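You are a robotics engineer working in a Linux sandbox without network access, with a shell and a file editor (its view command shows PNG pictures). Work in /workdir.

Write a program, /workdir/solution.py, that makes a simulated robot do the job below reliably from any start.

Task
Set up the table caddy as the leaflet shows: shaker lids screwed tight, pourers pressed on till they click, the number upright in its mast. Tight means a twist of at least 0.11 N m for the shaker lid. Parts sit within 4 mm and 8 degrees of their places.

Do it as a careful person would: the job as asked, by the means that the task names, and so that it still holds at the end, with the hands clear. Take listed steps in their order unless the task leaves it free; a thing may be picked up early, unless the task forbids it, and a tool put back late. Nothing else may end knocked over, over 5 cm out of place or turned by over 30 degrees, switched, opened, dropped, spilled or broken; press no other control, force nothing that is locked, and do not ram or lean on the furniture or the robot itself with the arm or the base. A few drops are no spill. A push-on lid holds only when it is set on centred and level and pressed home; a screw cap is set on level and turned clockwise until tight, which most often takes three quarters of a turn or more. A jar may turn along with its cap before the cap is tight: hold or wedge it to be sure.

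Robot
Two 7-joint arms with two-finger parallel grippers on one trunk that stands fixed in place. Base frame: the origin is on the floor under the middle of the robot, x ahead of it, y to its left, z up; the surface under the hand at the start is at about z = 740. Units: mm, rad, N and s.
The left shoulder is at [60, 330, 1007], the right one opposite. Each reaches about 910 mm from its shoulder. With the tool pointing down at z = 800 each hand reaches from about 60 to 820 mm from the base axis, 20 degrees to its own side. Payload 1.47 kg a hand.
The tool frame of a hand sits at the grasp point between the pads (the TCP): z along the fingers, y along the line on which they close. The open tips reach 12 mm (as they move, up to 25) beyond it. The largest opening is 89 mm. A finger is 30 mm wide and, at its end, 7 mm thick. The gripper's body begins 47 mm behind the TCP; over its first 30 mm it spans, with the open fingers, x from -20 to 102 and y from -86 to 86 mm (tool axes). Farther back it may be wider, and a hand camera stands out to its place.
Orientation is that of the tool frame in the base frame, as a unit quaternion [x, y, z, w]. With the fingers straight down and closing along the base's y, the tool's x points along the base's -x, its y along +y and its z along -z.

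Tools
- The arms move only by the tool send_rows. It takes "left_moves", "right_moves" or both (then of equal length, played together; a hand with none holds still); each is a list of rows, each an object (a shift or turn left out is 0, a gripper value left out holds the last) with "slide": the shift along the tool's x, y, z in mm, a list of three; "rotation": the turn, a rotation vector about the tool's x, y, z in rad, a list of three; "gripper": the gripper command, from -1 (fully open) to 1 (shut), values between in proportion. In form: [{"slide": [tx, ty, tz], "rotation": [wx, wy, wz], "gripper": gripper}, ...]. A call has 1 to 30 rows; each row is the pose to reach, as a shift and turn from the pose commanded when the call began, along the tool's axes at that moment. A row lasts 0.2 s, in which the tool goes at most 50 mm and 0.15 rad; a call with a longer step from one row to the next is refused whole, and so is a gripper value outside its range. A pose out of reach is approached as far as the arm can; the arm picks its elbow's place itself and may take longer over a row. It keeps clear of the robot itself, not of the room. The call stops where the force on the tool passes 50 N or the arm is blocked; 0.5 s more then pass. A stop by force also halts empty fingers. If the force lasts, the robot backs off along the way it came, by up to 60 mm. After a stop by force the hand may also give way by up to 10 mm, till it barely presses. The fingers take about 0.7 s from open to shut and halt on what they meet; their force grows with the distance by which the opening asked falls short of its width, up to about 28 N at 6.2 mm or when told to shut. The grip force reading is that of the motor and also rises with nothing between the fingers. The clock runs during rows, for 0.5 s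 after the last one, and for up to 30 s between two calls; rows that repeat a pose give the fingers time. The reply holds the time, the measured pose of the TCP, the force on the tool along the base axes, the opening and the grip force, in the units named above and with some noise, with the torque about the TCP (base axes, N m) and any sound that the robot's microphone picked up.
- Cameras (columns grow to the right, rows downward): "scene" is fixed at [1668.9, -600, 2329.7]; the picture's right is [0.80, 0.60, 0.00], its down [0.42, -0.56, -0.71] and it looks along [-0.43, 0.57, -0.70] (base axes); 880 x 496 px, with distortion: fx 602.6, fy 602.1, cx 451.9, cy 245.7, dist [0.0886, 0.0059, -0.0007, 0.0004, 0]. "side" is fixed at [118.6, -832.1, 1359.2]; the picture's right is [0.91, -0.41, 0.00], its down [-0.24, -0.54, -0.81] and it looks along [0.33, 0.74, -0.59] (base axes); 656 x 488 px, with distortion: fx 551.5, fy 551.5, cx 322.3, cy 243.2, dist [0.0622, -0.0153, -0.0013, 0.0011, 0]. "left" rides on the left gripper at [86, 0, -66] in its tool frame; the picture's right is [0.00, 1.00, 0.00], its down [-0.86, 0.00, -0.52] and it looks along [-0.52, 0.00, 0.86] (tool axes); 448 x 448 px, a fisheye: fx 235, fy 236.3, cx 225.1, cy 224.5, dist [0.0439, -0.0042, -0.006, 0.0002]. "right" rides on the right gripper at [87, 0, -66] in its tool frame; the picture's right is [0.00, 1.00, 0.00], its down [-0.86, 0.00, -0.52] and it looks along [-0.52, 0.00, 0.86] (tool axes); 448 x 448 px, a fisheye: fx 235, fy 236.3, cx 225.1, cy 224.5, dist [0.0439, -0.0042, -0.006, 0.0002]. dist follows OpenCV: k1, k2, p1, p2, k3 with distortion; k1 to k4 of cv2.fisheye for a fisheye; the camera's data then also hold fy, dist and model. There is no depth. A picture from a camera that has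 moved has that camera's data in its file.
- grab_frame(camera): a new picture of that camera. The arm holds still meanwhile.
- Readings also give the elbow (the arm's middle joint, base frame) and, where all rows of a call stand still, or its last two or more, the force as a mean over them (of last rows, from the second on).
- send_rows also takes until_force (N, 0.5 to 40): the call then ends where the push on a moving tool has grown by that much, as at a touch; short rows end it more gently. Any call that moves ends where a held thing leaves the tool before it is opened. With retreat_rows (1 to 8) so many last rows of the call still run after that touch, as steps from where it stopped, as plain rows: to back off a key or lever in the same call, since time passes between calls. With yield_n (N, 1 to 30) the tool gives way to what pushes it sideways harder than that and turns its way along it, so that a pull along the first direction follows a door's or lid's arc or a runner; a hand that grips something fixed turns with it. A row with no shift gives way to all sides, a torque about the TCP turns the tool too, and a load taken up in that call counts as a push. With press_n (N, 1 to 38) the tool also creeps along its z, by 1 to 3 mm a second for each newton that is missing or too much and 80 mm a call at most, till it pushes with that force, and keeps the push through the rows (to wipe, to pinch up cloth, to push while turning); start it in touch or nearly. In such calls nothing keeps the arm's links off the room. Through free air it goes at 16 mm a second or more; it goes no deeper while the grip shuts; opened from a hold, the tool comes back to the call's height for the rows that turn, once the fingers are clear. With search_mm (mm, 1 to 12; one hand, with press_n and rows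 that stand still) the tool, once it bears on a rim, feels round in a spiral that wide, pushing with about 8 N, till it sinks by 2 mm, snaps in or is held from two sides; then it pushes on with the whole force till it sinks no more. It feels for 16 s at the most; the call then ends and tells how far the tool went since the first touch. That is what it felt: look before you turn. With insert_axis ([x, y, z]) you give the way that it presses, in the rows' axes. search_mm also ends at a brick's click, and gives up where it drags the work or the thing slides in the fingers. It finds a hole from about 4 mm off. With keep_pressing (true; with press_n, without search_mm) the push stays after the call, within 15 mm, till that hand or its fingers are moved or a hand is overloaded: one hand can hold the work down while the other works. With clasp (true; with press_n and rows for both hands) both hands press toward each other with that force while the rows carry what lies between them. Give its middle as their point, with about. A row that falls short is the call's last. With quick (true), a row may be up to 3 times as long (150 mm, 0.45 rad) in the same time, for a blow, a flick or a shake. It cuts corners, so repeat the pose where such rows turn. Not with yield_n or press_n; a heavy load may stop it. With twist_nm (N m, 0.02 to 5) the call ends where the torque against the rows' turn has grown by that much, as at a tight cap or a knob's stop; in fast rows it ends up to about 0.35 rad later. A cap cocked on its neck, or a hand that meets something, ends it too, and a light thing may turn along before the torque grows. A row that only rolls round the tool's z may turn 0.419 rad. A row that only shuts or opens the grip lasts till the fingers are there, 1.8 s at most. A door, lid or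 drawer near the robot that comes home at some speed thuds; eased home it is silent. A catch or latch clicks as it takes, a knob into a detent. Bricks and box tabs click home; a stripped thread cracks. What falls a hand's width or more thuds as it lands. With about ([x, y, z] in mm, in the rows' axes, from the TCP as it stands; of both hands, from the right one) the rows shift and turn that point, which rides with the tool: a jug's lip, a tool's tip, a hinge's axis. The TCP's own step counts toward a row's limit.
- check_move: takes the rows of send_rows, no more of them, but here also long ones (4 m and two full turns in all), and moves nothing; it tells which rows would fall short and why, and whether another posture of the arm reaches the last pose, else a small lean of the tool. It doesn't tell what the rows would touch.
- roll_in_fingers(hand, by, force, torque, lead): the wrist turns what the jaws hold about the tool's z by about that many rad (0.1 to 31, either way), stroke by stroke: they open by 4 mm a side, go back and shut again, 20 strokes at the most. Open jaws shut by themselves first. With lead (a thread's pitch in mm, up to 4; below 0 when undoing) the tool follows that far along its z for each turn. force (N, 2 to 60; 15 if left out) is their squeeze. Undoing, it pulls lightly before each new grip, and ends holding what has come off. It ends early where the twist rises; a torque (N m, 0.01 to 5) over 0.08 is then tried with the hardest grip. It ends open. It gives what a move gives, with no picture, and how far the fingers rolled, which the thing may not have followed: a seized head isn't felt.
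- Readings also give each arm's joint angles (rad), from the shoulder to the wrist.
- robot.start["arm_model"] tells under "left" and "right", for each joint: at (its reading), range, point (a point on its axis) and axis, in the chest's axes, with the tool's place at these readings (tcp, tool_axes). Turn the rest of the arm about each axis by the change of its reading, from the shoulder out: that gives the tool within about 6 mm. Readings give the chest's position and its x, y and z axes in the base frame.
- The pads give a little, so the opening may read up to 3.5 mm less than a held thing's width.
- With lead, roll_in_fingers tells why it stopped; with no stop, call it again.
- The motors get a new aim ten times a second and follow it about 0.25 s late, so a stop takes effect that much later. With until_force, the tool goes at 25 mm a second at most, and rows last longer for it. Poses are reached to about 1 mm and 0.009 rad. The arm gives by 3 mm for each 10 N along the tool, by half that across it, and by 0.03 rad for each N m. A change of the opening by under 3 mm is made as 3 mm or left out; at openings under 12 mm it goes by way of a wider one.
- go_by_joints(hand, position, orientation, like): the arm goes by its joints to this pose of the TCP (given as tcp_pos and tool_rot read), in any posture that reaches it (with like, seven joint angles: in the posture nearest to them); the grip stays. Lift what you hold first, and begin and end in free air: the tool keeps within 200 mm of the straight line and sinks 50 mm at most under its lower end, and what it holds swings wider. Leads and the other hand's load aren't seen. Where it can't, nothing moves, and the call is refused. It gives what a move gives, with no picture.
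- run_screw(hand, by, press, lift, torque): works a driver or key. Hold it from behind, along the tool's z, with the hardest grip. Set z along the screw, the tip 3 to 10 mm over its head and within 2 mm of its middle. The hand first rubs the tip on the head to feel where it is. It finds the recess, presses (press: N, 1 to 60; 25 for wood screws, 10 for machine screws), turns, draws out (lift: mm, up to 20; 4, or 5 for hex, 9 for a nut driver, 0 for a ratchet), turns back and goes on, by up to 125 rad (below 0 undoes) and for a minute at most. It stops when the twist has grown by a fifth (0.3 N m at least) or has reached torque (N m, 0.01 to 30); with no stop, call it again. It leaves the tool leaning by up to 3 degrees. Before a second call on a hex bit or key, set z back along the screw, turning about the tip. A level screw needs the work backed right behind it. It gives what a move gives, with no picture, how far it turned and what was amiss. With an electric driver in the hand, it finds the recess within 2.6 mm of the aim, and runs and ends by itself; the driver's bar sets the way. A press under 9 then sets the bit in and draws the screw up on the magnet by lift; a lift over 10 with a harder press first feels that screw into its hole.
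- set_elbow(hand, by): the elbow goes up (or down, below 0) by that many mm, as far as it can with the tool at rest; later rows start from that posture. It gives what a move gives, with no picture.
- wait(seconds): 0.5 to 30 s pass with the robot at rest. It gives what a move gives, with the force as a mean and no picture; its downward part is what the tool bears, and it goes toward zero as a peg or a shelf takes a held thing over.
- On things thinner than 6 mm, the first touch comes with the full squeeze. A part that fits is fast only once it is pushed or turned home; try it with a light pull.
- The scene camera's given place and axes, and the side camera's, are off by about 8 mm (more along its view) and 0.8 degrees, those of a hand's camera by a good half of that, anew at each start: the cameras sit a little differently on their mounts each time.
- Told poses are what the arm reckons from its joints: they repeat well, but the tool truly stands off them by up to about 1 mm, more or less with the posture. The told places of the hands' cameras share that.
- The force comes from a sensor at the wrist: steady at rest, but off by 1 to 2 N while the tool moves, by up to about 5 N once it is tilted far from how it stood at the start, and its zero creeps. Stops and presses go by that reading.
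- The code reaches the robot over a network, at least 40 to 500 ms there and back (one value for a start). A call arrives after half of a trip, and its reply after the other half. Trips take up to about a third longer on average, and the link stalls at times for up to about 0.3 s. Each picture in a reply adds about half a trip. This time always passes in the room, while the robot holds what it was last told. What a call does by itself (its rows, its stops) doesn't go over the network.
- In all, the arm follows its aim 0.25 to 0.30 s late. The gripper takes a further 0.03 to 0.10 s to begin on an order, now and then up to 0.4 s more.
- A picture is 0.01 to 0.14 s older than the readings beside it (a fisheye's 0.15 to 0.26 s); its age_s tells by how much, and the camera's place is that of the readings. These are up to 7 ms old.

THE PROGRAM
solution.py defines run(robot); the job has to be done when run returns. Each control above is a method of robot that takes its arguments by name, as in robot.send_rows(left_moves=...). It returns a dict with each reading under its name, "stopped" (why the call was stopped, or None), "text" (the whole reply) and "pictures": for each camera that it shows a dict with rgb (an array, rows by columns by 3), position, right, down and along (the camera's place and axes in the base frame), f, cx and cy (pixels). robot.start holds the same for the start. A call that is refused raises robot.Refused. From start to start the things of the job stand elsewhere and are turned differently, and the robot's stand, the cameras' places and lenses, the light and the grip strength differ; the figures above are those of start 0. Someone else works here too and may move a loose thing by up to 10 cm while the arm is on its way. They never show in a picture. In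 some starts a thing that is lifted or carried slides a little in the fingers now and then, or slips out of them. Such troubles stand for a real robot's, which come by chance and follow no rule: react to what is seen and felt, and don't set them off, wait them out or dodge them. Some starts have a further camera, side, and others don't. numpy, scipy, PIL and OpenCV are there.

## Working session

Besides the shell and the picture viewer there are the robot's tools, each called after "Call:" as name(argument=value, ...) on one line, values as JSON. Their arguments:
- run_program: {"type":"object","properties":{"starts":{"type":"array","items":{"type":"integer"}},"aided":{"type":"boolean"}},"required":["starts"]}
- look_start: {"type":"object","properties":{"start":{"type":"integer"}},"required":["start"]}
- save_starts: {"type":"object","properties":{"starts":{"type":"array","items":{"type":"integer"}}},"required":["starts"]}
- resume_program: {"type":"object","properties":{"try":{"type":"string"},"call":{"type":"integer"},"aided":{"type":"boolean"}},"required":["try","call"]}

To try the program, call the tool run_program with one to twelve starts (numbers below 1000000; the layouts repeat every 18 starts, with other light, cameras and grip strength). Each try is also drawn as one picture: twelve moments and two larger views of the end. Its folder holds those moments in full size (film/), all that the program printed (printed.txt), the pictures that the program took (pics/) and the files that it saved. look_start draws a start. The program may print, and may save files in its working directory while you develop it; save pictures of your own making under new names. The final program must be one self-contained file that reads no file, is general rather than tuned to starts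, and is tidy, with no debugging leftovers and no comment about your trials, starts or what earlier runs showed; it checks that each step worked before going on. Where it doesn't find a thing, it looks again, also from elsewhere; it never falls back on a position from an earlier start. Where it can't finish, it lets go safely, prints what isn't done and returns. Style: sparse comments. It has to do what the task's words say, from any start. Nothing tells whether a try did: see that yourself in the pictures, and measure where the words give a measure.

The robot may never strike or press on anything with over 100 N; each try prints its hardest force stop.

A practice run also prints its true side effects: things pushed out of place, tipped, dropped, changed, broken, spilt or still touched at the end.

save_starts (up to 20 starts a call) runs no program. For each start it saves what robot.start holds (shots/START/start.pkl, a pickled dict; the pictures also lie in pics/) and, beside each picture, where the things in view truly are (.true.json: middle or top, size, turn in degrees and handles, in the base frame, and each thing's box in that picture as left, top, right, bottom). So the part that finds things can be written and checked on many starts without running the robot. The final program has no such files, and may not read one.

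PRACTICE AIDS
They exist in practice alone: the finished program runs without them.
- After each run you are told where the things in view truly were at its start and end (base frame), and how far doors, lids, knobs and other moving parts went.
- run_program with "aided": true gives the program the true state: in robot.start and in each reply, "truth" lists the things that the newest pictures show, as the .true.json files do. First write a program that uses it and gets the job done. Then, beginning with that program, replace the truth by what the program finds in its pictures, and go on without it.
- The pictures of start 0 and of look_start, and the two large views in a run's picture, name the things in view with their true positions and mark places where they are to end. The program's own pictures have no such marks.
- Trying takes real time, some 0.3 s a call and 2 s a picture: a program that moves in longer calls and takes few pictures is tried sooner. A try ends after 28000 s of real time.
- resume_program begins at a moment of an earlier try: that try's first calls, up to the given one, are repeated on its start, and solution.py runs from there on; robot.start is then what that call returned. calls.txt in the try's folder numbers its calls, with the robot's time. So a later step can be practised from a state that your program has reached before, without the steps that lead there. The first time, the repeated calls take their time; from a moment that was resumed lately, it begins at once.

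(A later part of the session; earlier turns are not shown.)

View /workdir/v/a.png

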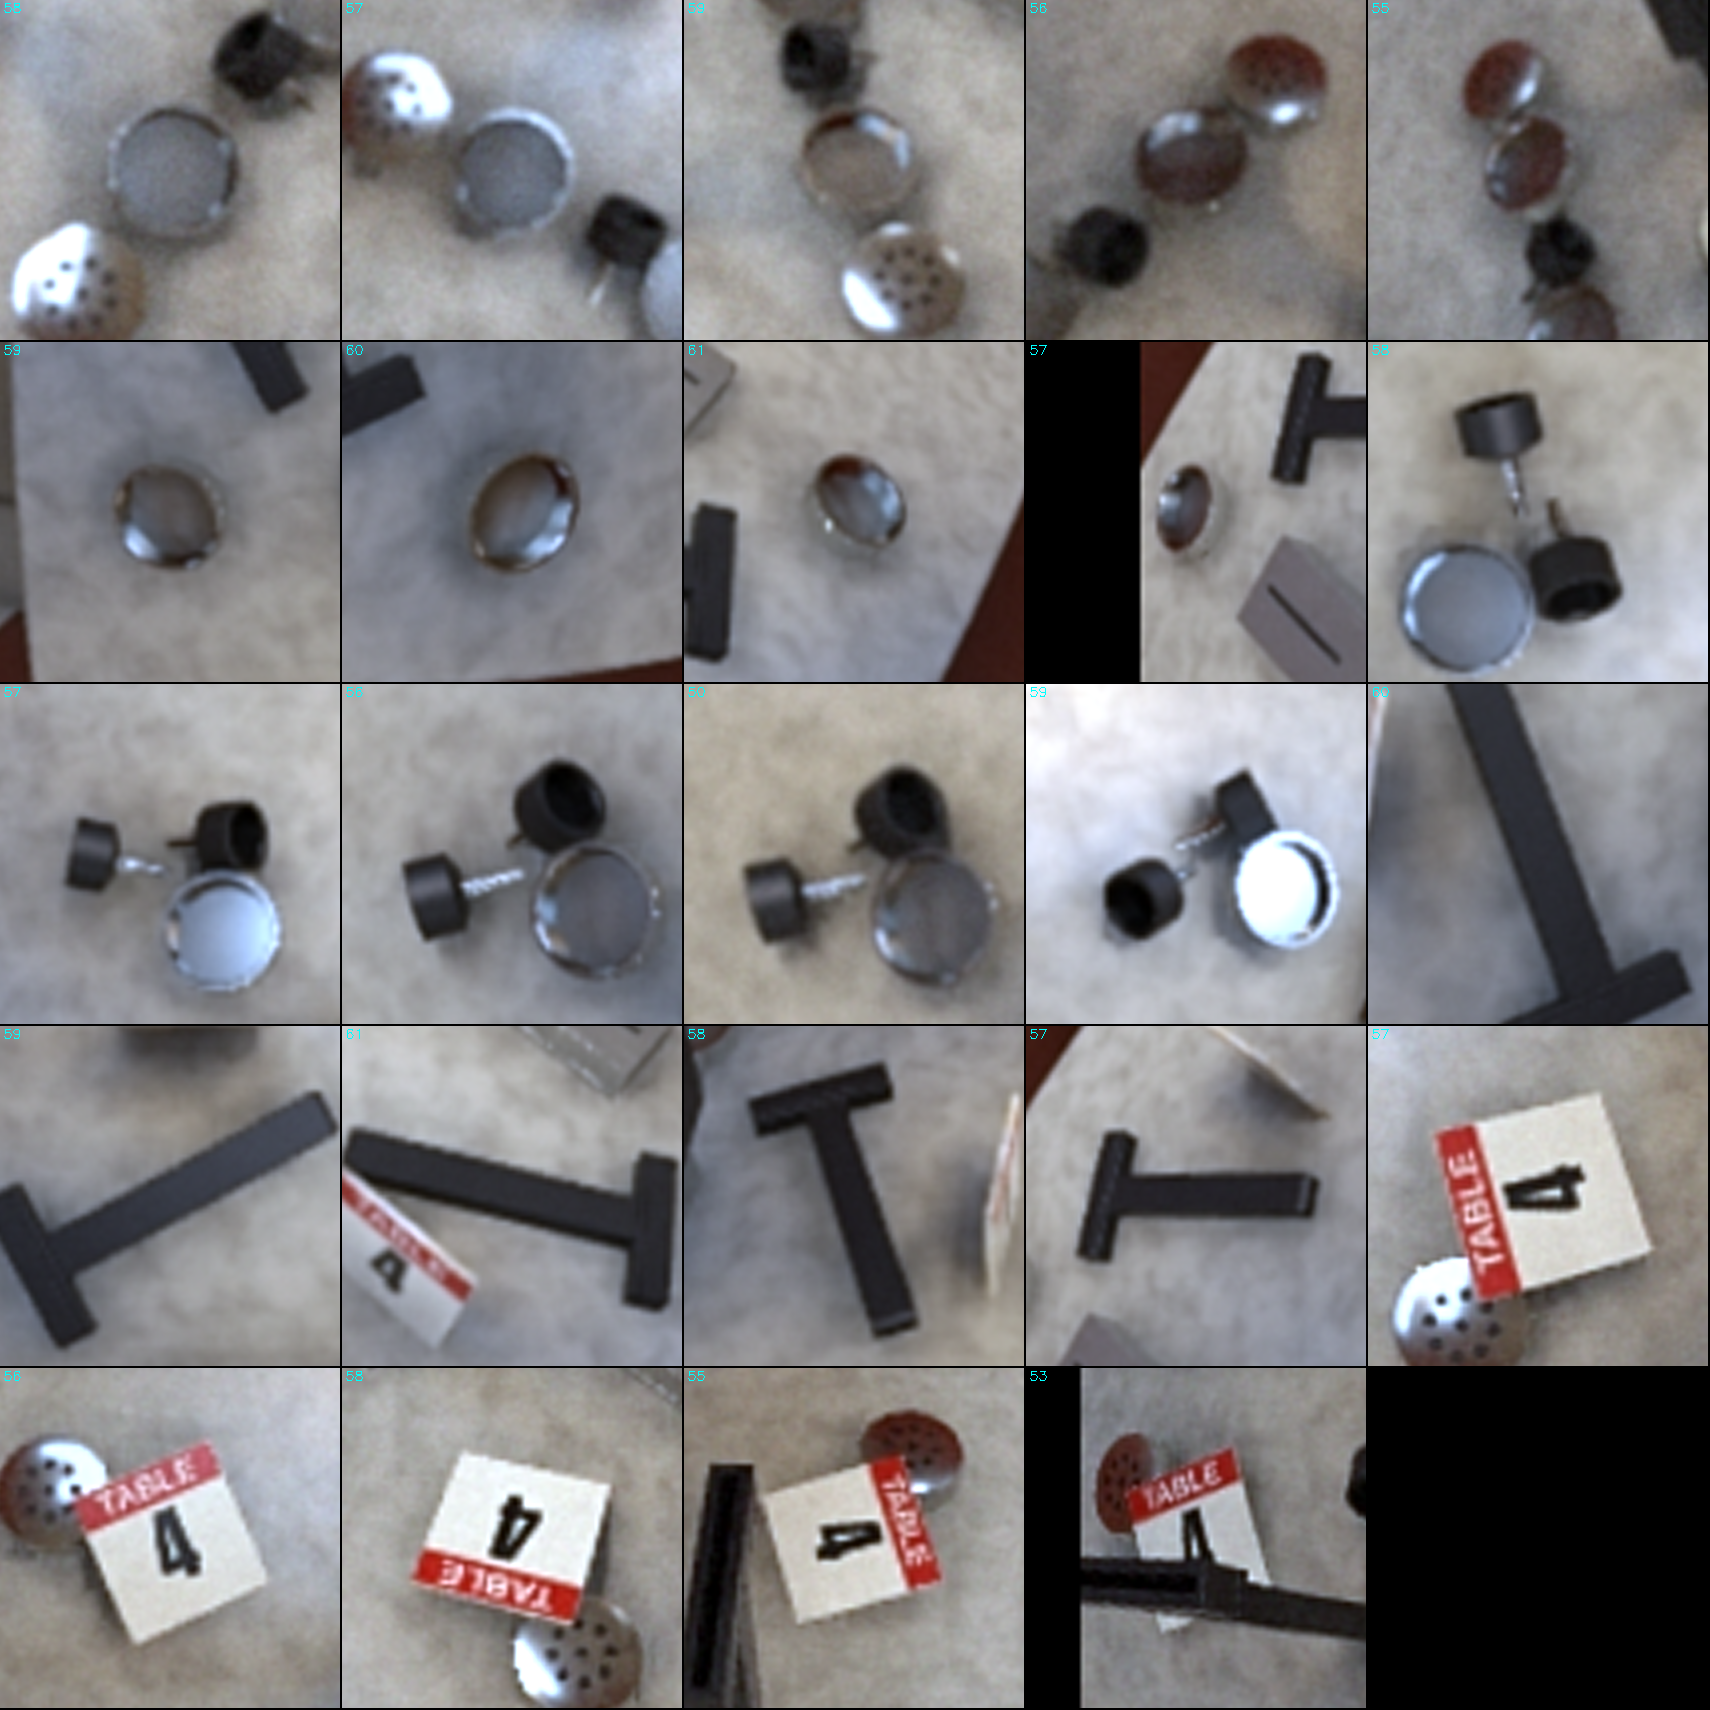

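```bash
cd /workdir && ls src dev && wc -l src/* && cat src/10_base* src/20_view* src/25_fit*
```

```text
dev:
ba.py
build.py
cam.py
crops.py
data.py
e1.py
e10.py
e11.py
e12.py
e13.py
e14.py
e15.py
e16.py
e17.py
e18.py
e2.py
e3.py
e4.py
e5.py
e6.py
e7.py
e8.py
e9.py
ed.py
f.py
h.py
m1.py
m2.py
mounts.pkl
mounts_ba.pkl
moved.py
plot_layouts.py
starts.py
survey.py
t_all.py
t_ba.py
t_cal.py
t_jar.py
t_lid.py
t_plan.py
t_rz.py
trace.py
x1.py
x2.py
x3.py
x4.py
xlib.py

src:
10_base.py
20_view.py
25_fit.py
30_models.py
35_find.py
40_hand.py
50_scene.py
60_plan.py
70_moves.py
80_job.py
   71 src/10_base.py
  141 src/20_view.py
   79 src/25_fit.py
  153 src/30_models.py
  177 src/35_find.py
  243 src/40_hand.py
  164 src/50_scene.py
  124 src/60_plan.py
  208 src/70_moves.py
  292 src/80_job.py
 1652 total
"""Sets up the table caddy: shakers, lids, cruets, pourers, mast and number card.

Lengths are in mm, angles in rad.  A tool pose is (x, y, z, yaw, lean): yaw is the way in which the
hand camera stands out and lean tips the fingers toward that side.  The jaws close level, unless a
sixth value banks the tool.
"""
from dataclasses import dataclass, field, replace
from itertools import product

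import cv2
import numpy as np
from scipy import ndimage
from scipy.optimize import least_squares
from scipy.spatial.transform import Rotation

PI = np.pi
DEG = PI / 180
TABLE = 740.0
OPEN = 88.8
UP = np.array([0.0, 0.0, 1.0])


class Trouble(Exception):
    """A step did not work out and may be tried again."""


class Lost(Trouble):
    def __init__(self, thing):
        super().__init__(f'the {thing.name} is not where it was')


def wrap(angle, period=2 * PI):
    return (angle + period / 2) % period - period / 2


def heading(yaw):
    return np.stack([np.cos(yaw), np.sin(yaw), np.zeros_like(yaw)], -1)


def axes(yaw, lean=0.0, bank=0.0):
    """Tool axes as columns; works on arrays too."""
    yaw, lean, bank = (np.asarray(angle, float)[..., None] for angle in np.broadcast_arrays(yaw, lean, bank))
    ahead, right = heading(yaw[..., 0]), heading(yaw[..., 0] - PI / 2)
    right, up = np.cos(bank) * right - np.sin(bank) * UP, np.cos(bank) * UP + np.sin(bank) * right
    return np.stack([np.cos(lean) * ahead + np.sin(lean) * up, right, np.sin(lean) * ahead - np.cos(lean) * up], -1)


def tool_of(poses):
    return axes(*np.moveaxis(poses[..., 3:], -1, 0))


def angles_of(tool):
    return np.array([np.arctan2(tool[0, 1], -tool[1, 1]), np.arctan2(tool[2, 0], -tool[2, 2]), -np.arcsin(tool[2, 1])])


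def spin(yaw):
    return np.stack([heading(yaw), heading(yaw + PI / 2), UP], -1)


def shifted(pose, shift):
    return np.concatenate([pose[..., :3] + shift, pose[..., 3:]], -1)


def raised(pose, by):
    return shifted(pose, by * UP)


def canted(pose, pivot, way, angle):
    """The pose tipped about a pivot toward a level direction."""
    turn = Rotation.from_rotvec(np.cross(UP, way) * angle).as_matrix()
    return np.r_[pivot + turn @ (pose[:3] - pivot), angles_of(turn @ tool_of(pose))]


# ---------------------------------------------------------------- pictures

def fingertip(opening):
    return np.sqrt(55 ** 2 - (opening / 2 - 9) ** 2) - 30


def finger_prisms(opening):
    """Corners of the convex pieces of both fingers, in tool axes."""
    pad = [(0, 0), (7.5, 0), (7.5, -38), (0, -38)]
    back = [(7, -12), (13, -12), (22, -42), (0, -52), (0, -38)]
    link = [(0, -45), (22, -38), (42, -54), (42, -76), (-12, -76)]
    return [np.array([(x, side * (opening / 2 + y), fingertip(opening) + z) for y, z in piece for x in (-15, 15)])
            for piece in (pad, back, link) for side in (-1, 1)]


class View:
    """A picture of a hand's fisheye, with the geometry to measure in it."""

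    def __init__(self, picture, tcp, tool, opening, mount):
        self.rgb = picture['rgb'].astype(np.float32)
        self.white = np.ones(3, np.float32)
        self.tcp, self.tool = tcp, tool
        frame = np.array([picture['right'], picture['down'], picture['along']], float).T
        self.told = np.array(picture['position'], float), Rotation.from_matrix(frame).as_matrix()
        self.focal = np.array([picture['f'], picture['fy']])
        self.centre = np.array([picture['cx'], picture['cy']])
        self.dist = np.array(picture['dist'])
        self.correct(mount)
        self.free = np.zeros(self.rgb.shape[:2], np.uint8)
        cv2.circle(self.free, tuple(self.centre.astype(int).tolist()), 236, 1, -1)
        self.free[:3] = self.free[:, :3] = self.free[:, -3:] = self.free[352:] = 0
        for corners in finger_prisms(opening):
            hull = cv2.convexHull(self.project(tcp + corners @ tool.T).astype(np.int32))
            cv2.fillConvexPoly(self.free, hull, 0)
            cv2.polylines(self.free, [hull], True, 0, 18)

    def correct(self, mount):
        """Applies the camera's mounting error: a shift in mm and a turn in hundredths of a rad."""
        place, frame = self.told
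        self.eye = place + frame @ mount[:3]
        self.frame = frame @ Rotation.from_rotvec(mount[3:] / 100).as_matrix()

    def project(self, points):
        q = (points - self.eye) @ self.frame
        off = np.hypot(q[..., 0], q[..., 1]) + 1e-9
        angle = np.minimum(np.arctan2(off, q[..., 2]), 1.45)
        bent = angle * np.polyval(np.r_[self.dist[::-1], 1], angle ** 2)
        return q[..., :2] * (bent / off)[..., None] * self.focal + self.centre

    def read(self, pixels):
        """Colours at these pixels, with the counter as white, and whether the gripper leaves them free."""
        grid = pixels.reshape(-1, pixels.shape[-2], 2).astype(np.float32)
        colour = cv2.remap(self.rgb, grid, None, cv2.INTER_CUBIC) / self.white
        free = cv2.remap(self.free, grid, None, cv2.INTER_NEAREST) > 0
        return np.maximum(colour, 0).reshape(*pixels.shape[:-1], 3), free.reshape(pixels.shape[:-1])

    def colours(self, points):
        return self.read(self.project(points))

    def counter_colours(self):
        x, y = np.meshgrid(*[np.arange(-240, 241, 12.0) + middle for middle in self.eye[:2] - 50 * self.tool[:2, 0]])
        colour, free = self.colours(np.dstack([x, y, np.full_like(x, TABLE)]))
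        colour = colour[free] * self.white if free.any() else self.rgb.reshape(-1, 3)
        low, high = np.percentile(colour.sum(1), (50, 85))
        return colour[(colour.sum(1) >= low) & (colour.sum(1) <= high)]

    def balance(self, tint):
        self.white = (tint * np.median(self.counter_colours() / tint)).astype(np.float32)


def ring(radius, z=0.0, centre=(0, 0), step=3.0):
    """Points and tangents of a level circle."""
    angle = np.linspace(0, 2 * PI, max(12, int(2 * PI * radius / step)), endpoint=False)
    return np.stack([np.array([*centre, z]) + radius * heading(angle), heading(angle + PI / 2)], 1)


def line(start, end, step=3.0):
    start, end = np.array(start, float), np.array(end, float)
    length = np.linalg.norm(end - start)
    count = max(2, int(length / step))
    points = start + np.outer((np.arange(count) + 0.5) / count, end - start)
    return np.stack([points, np.tile((end - start) / length, (count, 1))], 1)


def oblong(length, width, z=0.0, centre=(0, 0), step=3.0):
    corners = [(centre[0] + a * length / 2, centre[1] + b * width / 2, z)
               for a, b in ((1, 1), (-1, 1), (-1, -1), (1, -1))]
    return np.vstack([line(a, b, step) for a, b in zip(corners, corners[1:] + corners[:1])])


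def placed(edges, position, frame):
    return edges @ frame.T + np.array([position, np.zeros(3)])


class Plan:
    """The pictures laid over each other on a level plane; what lies in that plane stays sharp."""

    def __init__(self, views, z, low, high, step=2.0):
        self.z, self.step = z, step
        x, y = np.meshgrid(np.arange(low[0], high[0], step), np.arange(low[1], high[1], step))
        self.points = np.dstack([x, y, np.full_like(x, z)])
        colours, edges, weights = [], 0, []
        for view in views:
            colour, free = view.colours(self.points)
            rise = np.maximum(view.eye[2] - z, 1) / np.linalg.norm(self.points - view.eye, axis=2)
            weight = ndimage.minimum_filter(free, 5) * np.clip((rise - 0.45) / 0.35, 0, 1)
            smooth = cv2.GaussianBlur(np.log(colour + 0.15), (0, 0), 0.8)
            slope = np.gradient(smooth, axis=1) + 1j * np.gradient(smooth, axis=0)
            edges = edges + weight * (slope ** 2).sum(2) / ((np.abs(slope) ** 2).sum(2) + 0.05 ** 2)
            colours.append(colour)
            weights.append(weight)
        self.colours, self.weights = np.array(colours), np.array(weights, np.float32)
        self.edges = edges / (self.weights.sum(0) + 0.5)

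    def share(self, test):
        """For each cell, the share of the pictures in which its colour passes the test."""
        return (test(self.colours) * self.weights).sum(0) / (self.weights.sum(0) + 0.3)

    def stamp(self, points, values):
        size = int(np.abs(points[:, :2]).max() / self.step) + 2
        cells = np.round(points[:, :2] / self.step).astype(int) + size
        kernel = np.zeros((2 * size + 1, 2 * size + 1), np.float32)
        np.add.at(kernel, (cells[:, 1], cells[:, 0]), values / len(points))
        return kernel

    def mean(self, layer, points, values=1.0):
        return cv2.filter2D(layer.astype(np.float32), -1, self.stamp(points, values), borderType=cv2.BORDER_CONSTANT)

    def match(self, edges):
        """How well the edges in the plane follow this outline, for each place of it."""
        way = -(edges[:, 1, 0] + 1j * edges[:, 1, 1]) ** 2
        return self.mean(self.edges.real, edges[:, 0], way.real) + self.mean(self.edges.imag, edges[:, 0], way.imag)

    def peaks(self, score, count, apart):
        score = score.copy()
        for _ in range(count):
            cell = np.unravel_index(np.argmax(score), score.shape)
            yield cell, score[cell]
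            score[np.linalg.norm(self.points - self.points[cell], axis=2) < apart] = -np.inf


# ---------------------------------------------------------------- fitting outlines to pictures

class Trace:
    """The contrast across each point of an outline, within so many pixels of where it is expected."""

    STEP = 0.5

    def __init__(self, view, edges, reach, hidden=None):
        self.at = view.project(edges[:, 0])
        along = view.project(edges[:, 0] + edges[:, 1]) - self.at
        along /= np.linalg.norm(along, axis=1, keepdims=True) + 1e-9
        self.normal = along[:, ::-1] * [1, -1]
        self.offsets = np.arange(-reach, reach + 0.1, self.STEP)
        across = self.at[:, None] + self.offsets[:, None] * self.normal[:, None]
        colour, free = view.read(np.array([across + side * along[:, None] for side in (-1.5, 0, 1.5)]))
        colour = colour.mean(0)
        slope = ndimage.gaussian_filter1d(colour, 1.5, axis=1, order=1, mode='nearest') / self.STEP
        level = ndimage.gaussian_filter1d(colour.mean(2), 5, axis=1, mode='nearest') + 0.15
        self.size = np.linalg.norm(slope, axis=2)
        self.free = free[1] & ~hidden(edges[:, 0], view)[:, None] if hidden else free[1]
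        self.strength = self.free * self.size / (self.size + 0.07 * level)
        self.seen = self.free[:, len(self.offsets) // 2]

    def support(self, shifts):
        """Sum of the contrast met when the points are shifted by so many pixels (points by trials)."""
        ridge = self.strength - 0.6 * ndimage.uniform_filter1d(self.strength, 13, axis=1, mode='nearest')
        cells = np.clip(np.rint((shifts - self.offsets[0]) / self.STEP).astype(int), 0, len(self.offsets) - 1)
        return np.take_along_axis(np.where(self.free, ridge, 0.1), cells, 1).sum(0)

    def nearest(self, within):
        """Offset and weight of the best edge near each point."""
        left, here, right = self.size[:, :-2], self.size[:, 1:-1], self.size[:, 2:]
        nearness = np.clip(1 - (self.offsets[1:-1] / within) ** 2, 0, 1)
        merit = (here > left) * (here >= right) * self.strength[:, 1:-1] * nearness
        rows, best = np.arange(len(merit)), merit.argmax(1)
        left, here, right = left[rows, best], here[rows, best], right[rows, best]
        fraction = np.clip(0.5 * (left - right) / np.minimum(left - 2 * here + right, -1e-9), -1, 1)
        return self.offsets[best + 1] + fraction * self.STEP, merit[rows, best] ** 2


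@dataclass
class Fit:
    values: np.ndarray
    score: float
    seen: float
    position: np.ndarray
    frame: np.ndarray


def fit(views, shape, pose, start, span, hidden=None):
    """Moves a shape, standing at pose(values), onto the edges of the pictures, within start +- span."""
    values, span = np.array(start, float), np.array(span, float)

    def trace(reach=None):
        position, frame = pose(values)
        nudged = [pose(values + nudge) for nudge in np.diag(span / 100)]
        traces, slopes = [], []
        for view in views:
            local = shape((view.eye - position) @ frame)
            edges = placed(local, position, frame)
            moved = np.stack([view.project(p + local[:, 0] @ f.T) - view.project(edges[:, 0]) for p, f in nudged], 2) * 100
            wide = reach or min(np.ceil(np.percentile(np.linalg.norm(moved, axis=1).sum(1), 90)) + 4, 70)
            traces.append(Trace(view, edges, wide, hidden))
            slopes.append(np.einsum('nik,ni->nk', moved, traces[-1].normal))
        return traces, slopes

    traces, slopes = trace()
    counts = np.clip(np.percentile(np.abs(np.vstack(slopes)), 85, axis=0) / 0.7, 1, 12000 ** (1 / len(span)) / 2)
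    trials = np.stack(np.meshgrid(*[np.linspace(-1, 1, 2 * int(n) + 1) for n in counts]), -1).reshape(-1, len(span))
    values += span * trials[np.argmax(sum(t.support(s @ trials.T) for t, s in zip(traces, slopes)))]
    for within in (3.0, 2.0, 1.5, 1.5):
        traces, slopes = trace(6)
        offsets, weights = np.hstack([t.nearest(within) for t in traces])
        slope = np.vstack(slopes)
        values += span * np.linalg.solve(slope.T * weights @ slope + 2 * np.eye(len(span)), slope.T * weights @ offsets)
    seen = np.hstack([t.seen for t in traces])
    return Fit(values, np.sqrt(weights).sum() / max(seen.sum(), 15), seen.mean() * len(views), *pose(values))
```

```bash
cd /workdir && cat src/30_models* src/35_find*
```

```text
# ---------------------------------------------------------------- shapes, each as the edges seen from an eye

CADDY_TOP = TABLE + 32
WELLS = {'cheese': (-68, -35), 'chili': (0, -35), 'herbs': (68, -35), 'oil': (-68, 37), 'vinegar': (68, 37)}
SHAKERS, CRUETS = ('cheese', 'chili', 'herbs'), ('oil', 'vinegar')
FLAT = ('mast', 'card')
SOCKET = (0, 37)
# Where a part can sit: on what, and where its foot then is.
SEATS = {**{jar: {'caddy': (*well, 8)} for jar, well in WELLS.items()},
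         'lid': dict.fromkeys(SHAKERS, (0, 0, 62)), 'pourer': dict.fromkeys(CRUETS, (0, 0, 94)),
         'mast': {'holder': (-45, 0, 5), 'caddy': (*SOCKET, 8)}, 'card': {'holder': (40, 0, 5), 'mast': (0, 0, 128)}}
CADDY_RIM = np.vstack([oblong(210, 140, 32, step=5), oblong(21, 13, 32, SOCKET)]
                      + [ring(25 if jar in SHAKERS else 22, 32, well, 4) for jar, well in WELLS.items()])
LID_HOLES = [(0, 0)] + [tuple(10.5 * heading(k * PI / 4)[:2]) for k in range(8)]


def facing(edges, eye, side=1):
    return edges[side * np.einsum('ni,ni->n', np.cross(edges[:, 1], UP), eye - edges[:, 0]) > 0]


def silhouette(corners, eye, step=2.0):
    """Outline of the convex body with these corners."""
    rays = corners - eye
    along = rays.mean(0) / np.linalg.norm(rays.mean(0))
    across = np.linalg.svd(along[None])[2][1:]
    order = cv2.convexHull((rays @ across.T / (rays @ along)[:, None]).astype(np.float32), returnPoints=False)[:, 0]
    return np.vstack([line(a, b, step) for a, b in zip(corners[order], corners[np.roll(order, -1)])])


def round_body(*profile):
    return np.vstack([ring(radius, z)[:, 0] for radius, z in profile])


def block(length, width, low, high):
    return np.array([(a * length / 2, b * width / 2, z) for a in (-1, 1) for b in (-1, 1) for z in (low, high)])


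def flanks(profile, eye):
    edges = silhouette(round_body(*profile), eye)
    return edges[np.abs(edges[:, 1, 2]) > 0.3]


def caddy_shape(eye):
    return np.vstack([CADDY_RIM, facing(oblong(210, 140, step=10), eye)])


def jar_shape(eye, filling, radius, low, high):
    """The surface of what is in a jar, and its label."""
    return np.vstack([ring(*filling, step=1.5), facing(ring(radius, low, step=2), eye), facing(ring(radius, high, step=2), eye),
                      flanks([(radius, low), (radius, high)], eye)])


def shaker_shape(eye):
    return jar_shape(eye, (18.35, 66.5), 24.15, 22, 50)


def cruet_shape(eye):
    shoulder = [facing(ring(21, 71), eye, -1)] if eye[2] > 83 + 2 * np.hypot(*eye[:2]) else []
    return np.vstack([jar_shape(eye, (12.5, 83), 21.15, 33.6, 67.6)] + shoulder)


def lid_shape(eye):
    return np.vstack([ring(2.3, 18.3, hole) for hole in LID_HOLES] + [silhouette(round_body((23.5, 0), (23.5, 13), (22, 16), (15, 18)), eye, 3)])


def pourer_shape(eye):
    return np.vstack([silhouette(round_body((14.8, 0), (14.8, 15.6), (9.3, 19.7)), eye), flanks([(3.2, 24), (2.1, 42)], eye)])


def end_edges(eye, x, width, heights):
    """The short edges across a flat thing's near end, densely, as they alone tell where it is along its length."""
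    x = np.copysign(x, eye[0])
    return [line((x, -width / 2, z), (x, width / 2, z), width / 9) for z in heights if abs(eye[0]) > abs(x) + 2 * abs(eye[1])]


def mast_shape(eye):
    post = silhouette(block(20, 12, 0, 123), eye, 3)
    return np.vstack([silhouette(block(68, 12, 123, 141), eye), post[post[:, 0, 2] < 121],
                      *end_edges(eye, 34, 10, (123, 141)), *end_edges(eye, 10, 10, [0])])


def card_shape(eye):
    return np.vstack([silhouette(block(60, 3, 0, 62), eye), *end_edges(eye, 30, 2, (0, 62))])


def holder_shape(eye):
    return np.vstack([oblong(160, 50, 22, step=4), facing(oblong(160, 50, step=8), eye)])


def standing(z, yaw=0.0):
    return lambda v: (np.array([v[0], v[1], z]), spin(v[2] if len(v) > 2 else yaw))


def lying(values):
    """A pourer on its side: the place of its cap and the way of its spout."""
    spout = heading(values[2])
    return np.array([values[0], values[1], TABLE + 15]) - 8 * spout, np.stack([-UP, np.cross(spout, -UP), spout], 1)


def leaflet_shape(eye):
    return oblong(420, 300.7, step=8)[..., [0, 2, 1]] + [(0, 0, 150.3), (0, 0, 0)]


def leaning(values):
    """The leaflet's face: the middle of its lower edge and the way it runs."""
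    return np.array([*values[:2], TABLE]), spin(values[2]) @ Rotation.from_rotvec([-28.2 * DEG, 0, 0]).as_matrix()


SHAPES = {'caddy': caddy_shape, 'shaker': shaker_shape, 'cruet': cruet_shape, 'lid': lid_shape, 'pourer': pourer_shape,
          'mast': mast_shape, 'card': card_shape, 'holder': holder_shape, 'leaflet': leaflet_shape}
# Upright prisms in a thing's own axes: half length, half width, corner radius, bottom, top.
SOLIDS = {'caddy': [(105, 70, 0, 0, 32)], 'shaker': [(24, 24, 24, 0, 57), (21, 21, 21, 57, 74)],
          'cruet': [(21, 21, 21, 0, 85), (13, 13, 13, 85, 107)], 'lid': [(23.5, 23.5, 23.5, 0, 18)],
          'pourer': [(15, 15, 15, 0, 19), (3, 3, 3, 19, 42)], 'mast': [(10, 6, 0, 0, 123), (34, 6, 0, 123, 141)],
          'card': [(30, 1.5, 0, 0, 62)], 'holder': [(80, 25, 0, 0, 22)], 'leaflet': [(210, 40, 0, -50, 301)],
          'hand': [(90, 90, 90, -20, 300)]}
WIDTHS = {'shaker': 48, 'cruet': 41.5, 'lid': 46.7, 'pourer': 29.8, 'mast': 12, 'card': 3}
GRIP_HEIGHT = {'shaker': 51, 'cruet': 70, 'lid': 7, 'pourer': 8, 'mast': 130, 'card': 48}


@dataclass(eq=False)
class Thing:
    name: str
    kind: str
    position: np.ndarray
    frame: np.ndarray
    base: object = None
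    closed: bool = False

    @property
    def upright(self):
        return self.frame[2, 2] > 0.7

    @property
    def yaw(self):
        way = self.frame[:, 0 if self.upright else 2]
        return np.arctan2(way[1], way[0])

    def point(self, x=0.0, y=0.0, z=0.0):
        return self.position + self.frame @ [x, y, z]

    def distance(self, points):
        local = (points - self.point(y=40 if self.kind == 'leaflet' else 0)) @ self.frame
        x, y, z = np.abs(local[..., 0]), np.abs(local[..., 1]), local[..., 2]
        distances = [beyond(beyond(x - length + radius, y - width + radius) - radius, np.maximum(low - z, z - high))
                     for length, width, radius, low, high in SOLIDS[self.kind]]
        return np.min(distances, 0)


def beyond(a, b):
    return np.sqrt(np.maximum(a, 0) ** 2 + np.maximum(b, 0) ** 2) + np.minimum(np.maximum(a, b), 0)


# ---------------------------------------------------------------- finding things

def redness(colour):
    return np.log((colour[..., 0] + 0.05) / (colour[..., 1] + 0.05))


def yellowness(colour):
    return np.log((colour[..., 1] + 0.05) / (colour[..., 2] + 0.05))


def black(colour):
    return (colour.max(-1) < 0.45) & (np.abs(redness(colour)) < 0.2)


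def showing(views, point):
    return [view for view in views if view.colours(point[None])[1].all()] or views


def nearest_views(views, point, count=5):
    point = np.array(point, float)
    return sorted(showing(views, point), key=lambda view: np.linalg.norm((view.eye - point) * [1, 1, 0.5]))[:count]


def jar_name(views, foot, kind):
    """Tells a jar by the colour of its label, in the pictures that face it best."""
    radius, heights = {'shaker': (24, (26, 29, 43, 46)), 'cruet': (21, (37, 40, 61, 64))}[kind]
    middle = foot + np.mean(heights) * UP

    def size(view):
        return np.hypot(*(view.eye - middle)[:2]) / np.linalg.norm(view.eye - middle) ** 2

    samples = [np.zeros((1, 3))]
    for view in sorted(showing(views, middle), key=size)[-5:]:
        near_side = radius * heading(np.arctan2(*(view.eye - foot)[1::-1]) + np.linspace(-0.7, 0.7, 9))
        colour, free = view.colours(np.vstack([foot + near_side + z * UP for z in heights]))
        samples.append(colour[free])
    colour = np.median(np.vstack(samples), 0)
    red, yellow, light = redness(colour), yellowness(colour), colour.mean()
    if kind == 'cruet':
        return 'oil' if yellow > 0.6 else 'vinegar' if red > 0.25 and light < 0.42 else None
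    return 'chili' if red > 0.4 else 'herbs' if red < -0.16 else 'cheese' if light > 0.36 and yellow < 0.3 else None


def hole_depth(views, found):
    """How much darker a lid's holes are than the metal between them."""
    holes = np.array([(*hole, 18.3) for hole in LID_HOLES])
    around = holes + 4.2 * heading(np.arange(6) * PI / 3)[:, None]
    depths = []
    for view in views:
        colour, free = view.colours(found.position + np.vstack([holes[None], around]) @ found.frame.T)
        shade = np.log(colour.mean(2) + 0.1)
        depths += list((np.percentile(shade[1:], 30, axis=0) - shade[0])[free.all(0)])
    return np.percentile(depths, 35) if len(depths) > 5 else 0.0


def darkness(views, points):
    seen = [black(colour)[free] for colour, free in (view.colours(points) for view in views)]
    return np.hstack(seen).sum() / max(sum(map(len, seen)), 1)


def fit_lid(views, pose, start, span, hidden=None):
    """Fits a lid whose turn is the last of the values; the score includes the darkness of its holes."""
    fits = [fit(views, lid_shape, pose, [*start, turn * DEG], [*span, 8 * DEG], hidden) for turn in (-15, 0, 15)]
    return max((replace(f, score=f.score + np.clip(hole_depth(views, f) - 0.15, -0.3, 0.15)) for f in fits), key=score_of)


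def fit_pourer(views, place, span):
    fits = [fit(views, pourer_shape, lying, [*place, turn * PI / 4], (span, span, PI / 8)) for turn in range(8)]
    flat = fit(views, pourer_shape, lying, max(fits, key=score_of).values, (2, 2, 6 * DEG))
    past_tip = fit(views, lambda eye: flanks([(2.5, 50), (2.5, 75)], eye), lying, flat.values, (1.5, 1.5, DEG))
    flat.score += min(0.25 - past_tip.score, 0)
    best = max(flat, fit(views, pourer_shape, standing(TABLE), place, (span, span)), key=score_of)
    best.score += min(darkness(views, best.position + ring(7, 8)[:, 0] @ best.frame.T) - 0.6, 0)
    return best


def score_of(found):
    return found.score


def best_turn(plan, yaws, score, count=1):
    scores = np.array([score(spin(yaw)) for yaw in yaws])
    return [np.r_[plan.points[cell][:2], yaws[scores[:, cell[0], cell[1]].argmax()]]
            for cell, _ in plan.peaks(scores.max(0), count, 40)]


def turns_from(before):
    """The yaws to try for a thing; one that was seen before is not turned end for end."""
    return before.yaw + np.arange(-90, 90, 3) * DEG if before else np.arange(0, 360, 3) * DEG


def find_caddy(views, area, before=None):
    plan = Plan(views, CADDY_TOP, *area, 3.0)
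    wood = plan.share(lambda c: (redness(c) > 0.12) & (redness(c) < 0.6) & (yellowness(c) > 0))
    yellow = plan.share(lambda c: yellowness(c) > 0.4)
    inside = np.vstack([oblong(210 - 2 * k, 140 - 2 * k)[:, 0] for k in (5, 15, 30)])
    outside, tag = oblong(245, 175)[:, 0], line((-88, 4, 0), (-48, 4, 0))[:, 0]
    return best_turn(plan, turns_from(before), lambda turn: (
        plan.match(CADDY_RIM @ turn.T) + 0.15 * plan.mean(yellow, tag @ turn.T)
        + 0.4 * (plan.mean(wood, inside @ turn.T) - plan.mean(wood, outside @ turn.T))))[0]


def find_holder(views, area, before=None):
    """The holder's x axis runs from the mast to the card."""
    rim, card, head = (Plan(views, TABLE + z, *area) for z in (22, 67, 146))
    dark = head.share(black) * (before is None)
    bar, around = oblong(60, 6, centre=(-45, 0))[:, 0], oblong(96, 40, centre=(-45, 0))[:, 0]
    places = best_turn(rim, turns_from(before), lambda turn: (
        rim.match(oblong(160, 50) @ turn.T) + 0.5 * card.match(oblong(60, 3, centre=(40, 0)) @ turn.T)
        + 0.5 * (head.mean(dark, bar @ turn.T) - head.mean(dark, around @ turn.T))))
    return fit(nearest_views(views, [*places[0][:2], TABLE]), holder_shape, standing(TABLE), places[0], (6, 6, 4 * DEG))


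def find_leaflet(views, area):
    plan = Plan(views, TABLE, *area, 4.0)
    paper = plan.share(lambda c: (yellowness(c) < -0.05) & (c.mean(-1) > 0.55))
    edge, behind, before = (line((-200, y, 0), (200, y, 0)) for y in (0, 20, -20))
    ends = np.vstack([line((x, 10, 0), (x, 40, 0))[:, 0] for x in (-225, 225)])
    places = best_turn(plan, np.arange(-120, -59, 2) * DEG, lambda turn: (
        plan.match(edge @ turn.T) + plan.mean(paper, behind[:, 0] @ turn.T) - plan.mean(paper, before[:, 0] @ turn.T)
        - 0.2 * plan.mean(paper, ends @ turn.T)), 3)
    return max((fit(views, leaflet_shape, leaning, place, (8, 30, 2 * DEG)) for place in places), key=score_of)


def find_loose(views, area, kind, taken):
    """Jars, lids or pourers on the counter as (name, fit), best first; taken tells which places other things fill."""
    plan = Plan(views, TABLE + (66.4 if kind in ('shaker', 'cruet') else 15), *area)
    if kind == 'cruet':
        score = (plan.match(ring(21.1)) + Plan(views, TABLE + 83, *area).match(ring(12.4))) / 2
    elif kind == 'pourer':
        light = plan.share(lambda c: c.mean(-1) > 0.5)
        score = plan.mean(plan.share(black), round_body((2, 0), (5, 0), (8, 0))) + plan.mean(light, ring(28)[:, 0]) - 1
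    else:
        score = plan.match(ring(18.3 if kind == 'shaker' else 22.7))
    found = []
    for cell, strength in plan.peaks(np.where(taken(plan.points), -1, score), 7, 30):
        place, name = plan.points[cell][:2], kind
        near = nearest_views(views, plan.points[cell], 4)
        if kind == 'lid':
            best = fit_lid(near[:3], standing(TABLE), place, (4, 4))
        elif kind == 'pourer':
            best = fit_pourer(near, place, 5)
        else:
            best = fit(near, SHAPES[kind], standing(TABLE), place, (6, 6))
            name = jar_name(views, best.position, kind)
        found.append((name, replace(best, score=0.7 * best.score + 0.3 * strength)))
    return sorted(found, key=lambda entry: -entry[1].score)


def calibrate(views, caddy):
    """One camera's mounting error from its pictures of the caddy, with the caddy's place and each picture's misfit."""
    mount, pose = np.zeros(6), standing(TABLE)
    for view in views:
        view.correct(mount)
    places = [fit([view], caddy_shape, pose, caddy, (18, 18, 3 * DEG)).values for view in views]
    for within in (3.0, 2.0, 1.5):
        marks = []
        for view, (position, frame) in zip(views, map(pose, places)):
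            local = caddy_shape((view.eye - position) @ frame)
            trace = Trace(view, placed(local, position, frame), 6)
            offsets, weights = trace.nearest(within)
            marks.append((local[:, 0], trace.at + offsets[:, None] * trace.normal, trace.normal * np.sqrt(weights)[:, None]))

        def misfits(values):
            position, frame = pose(values[:3])
            for view, (points, pixels, normals) in zip(views, marks):
                view.correct(values[3:])
                yield ((view.project(position + points @ frame.T) - pixels) * normals).sum(1)

        solved = least_squares(lambda v: np.hstack([*misfits(v), v[3:] / [8, 8, 8, 1.4, 1.4, 1.4]]),
                               np.r_[caddy, mount], loss='soft_l1', f_scale=0.2, x_scale=[1, 1, 0.01] + [1] * 6).x
        caddy, mount = solved[:3], solved[3:]
        left_over = [np.sqrt((m ** 2).sum() / max((mark[2] ** 2).sum(), 1)) for m, mark in zip(misfits(solved), marks)]
        places = [caddy] * len(views)
    return mount, caddy, left_over
```

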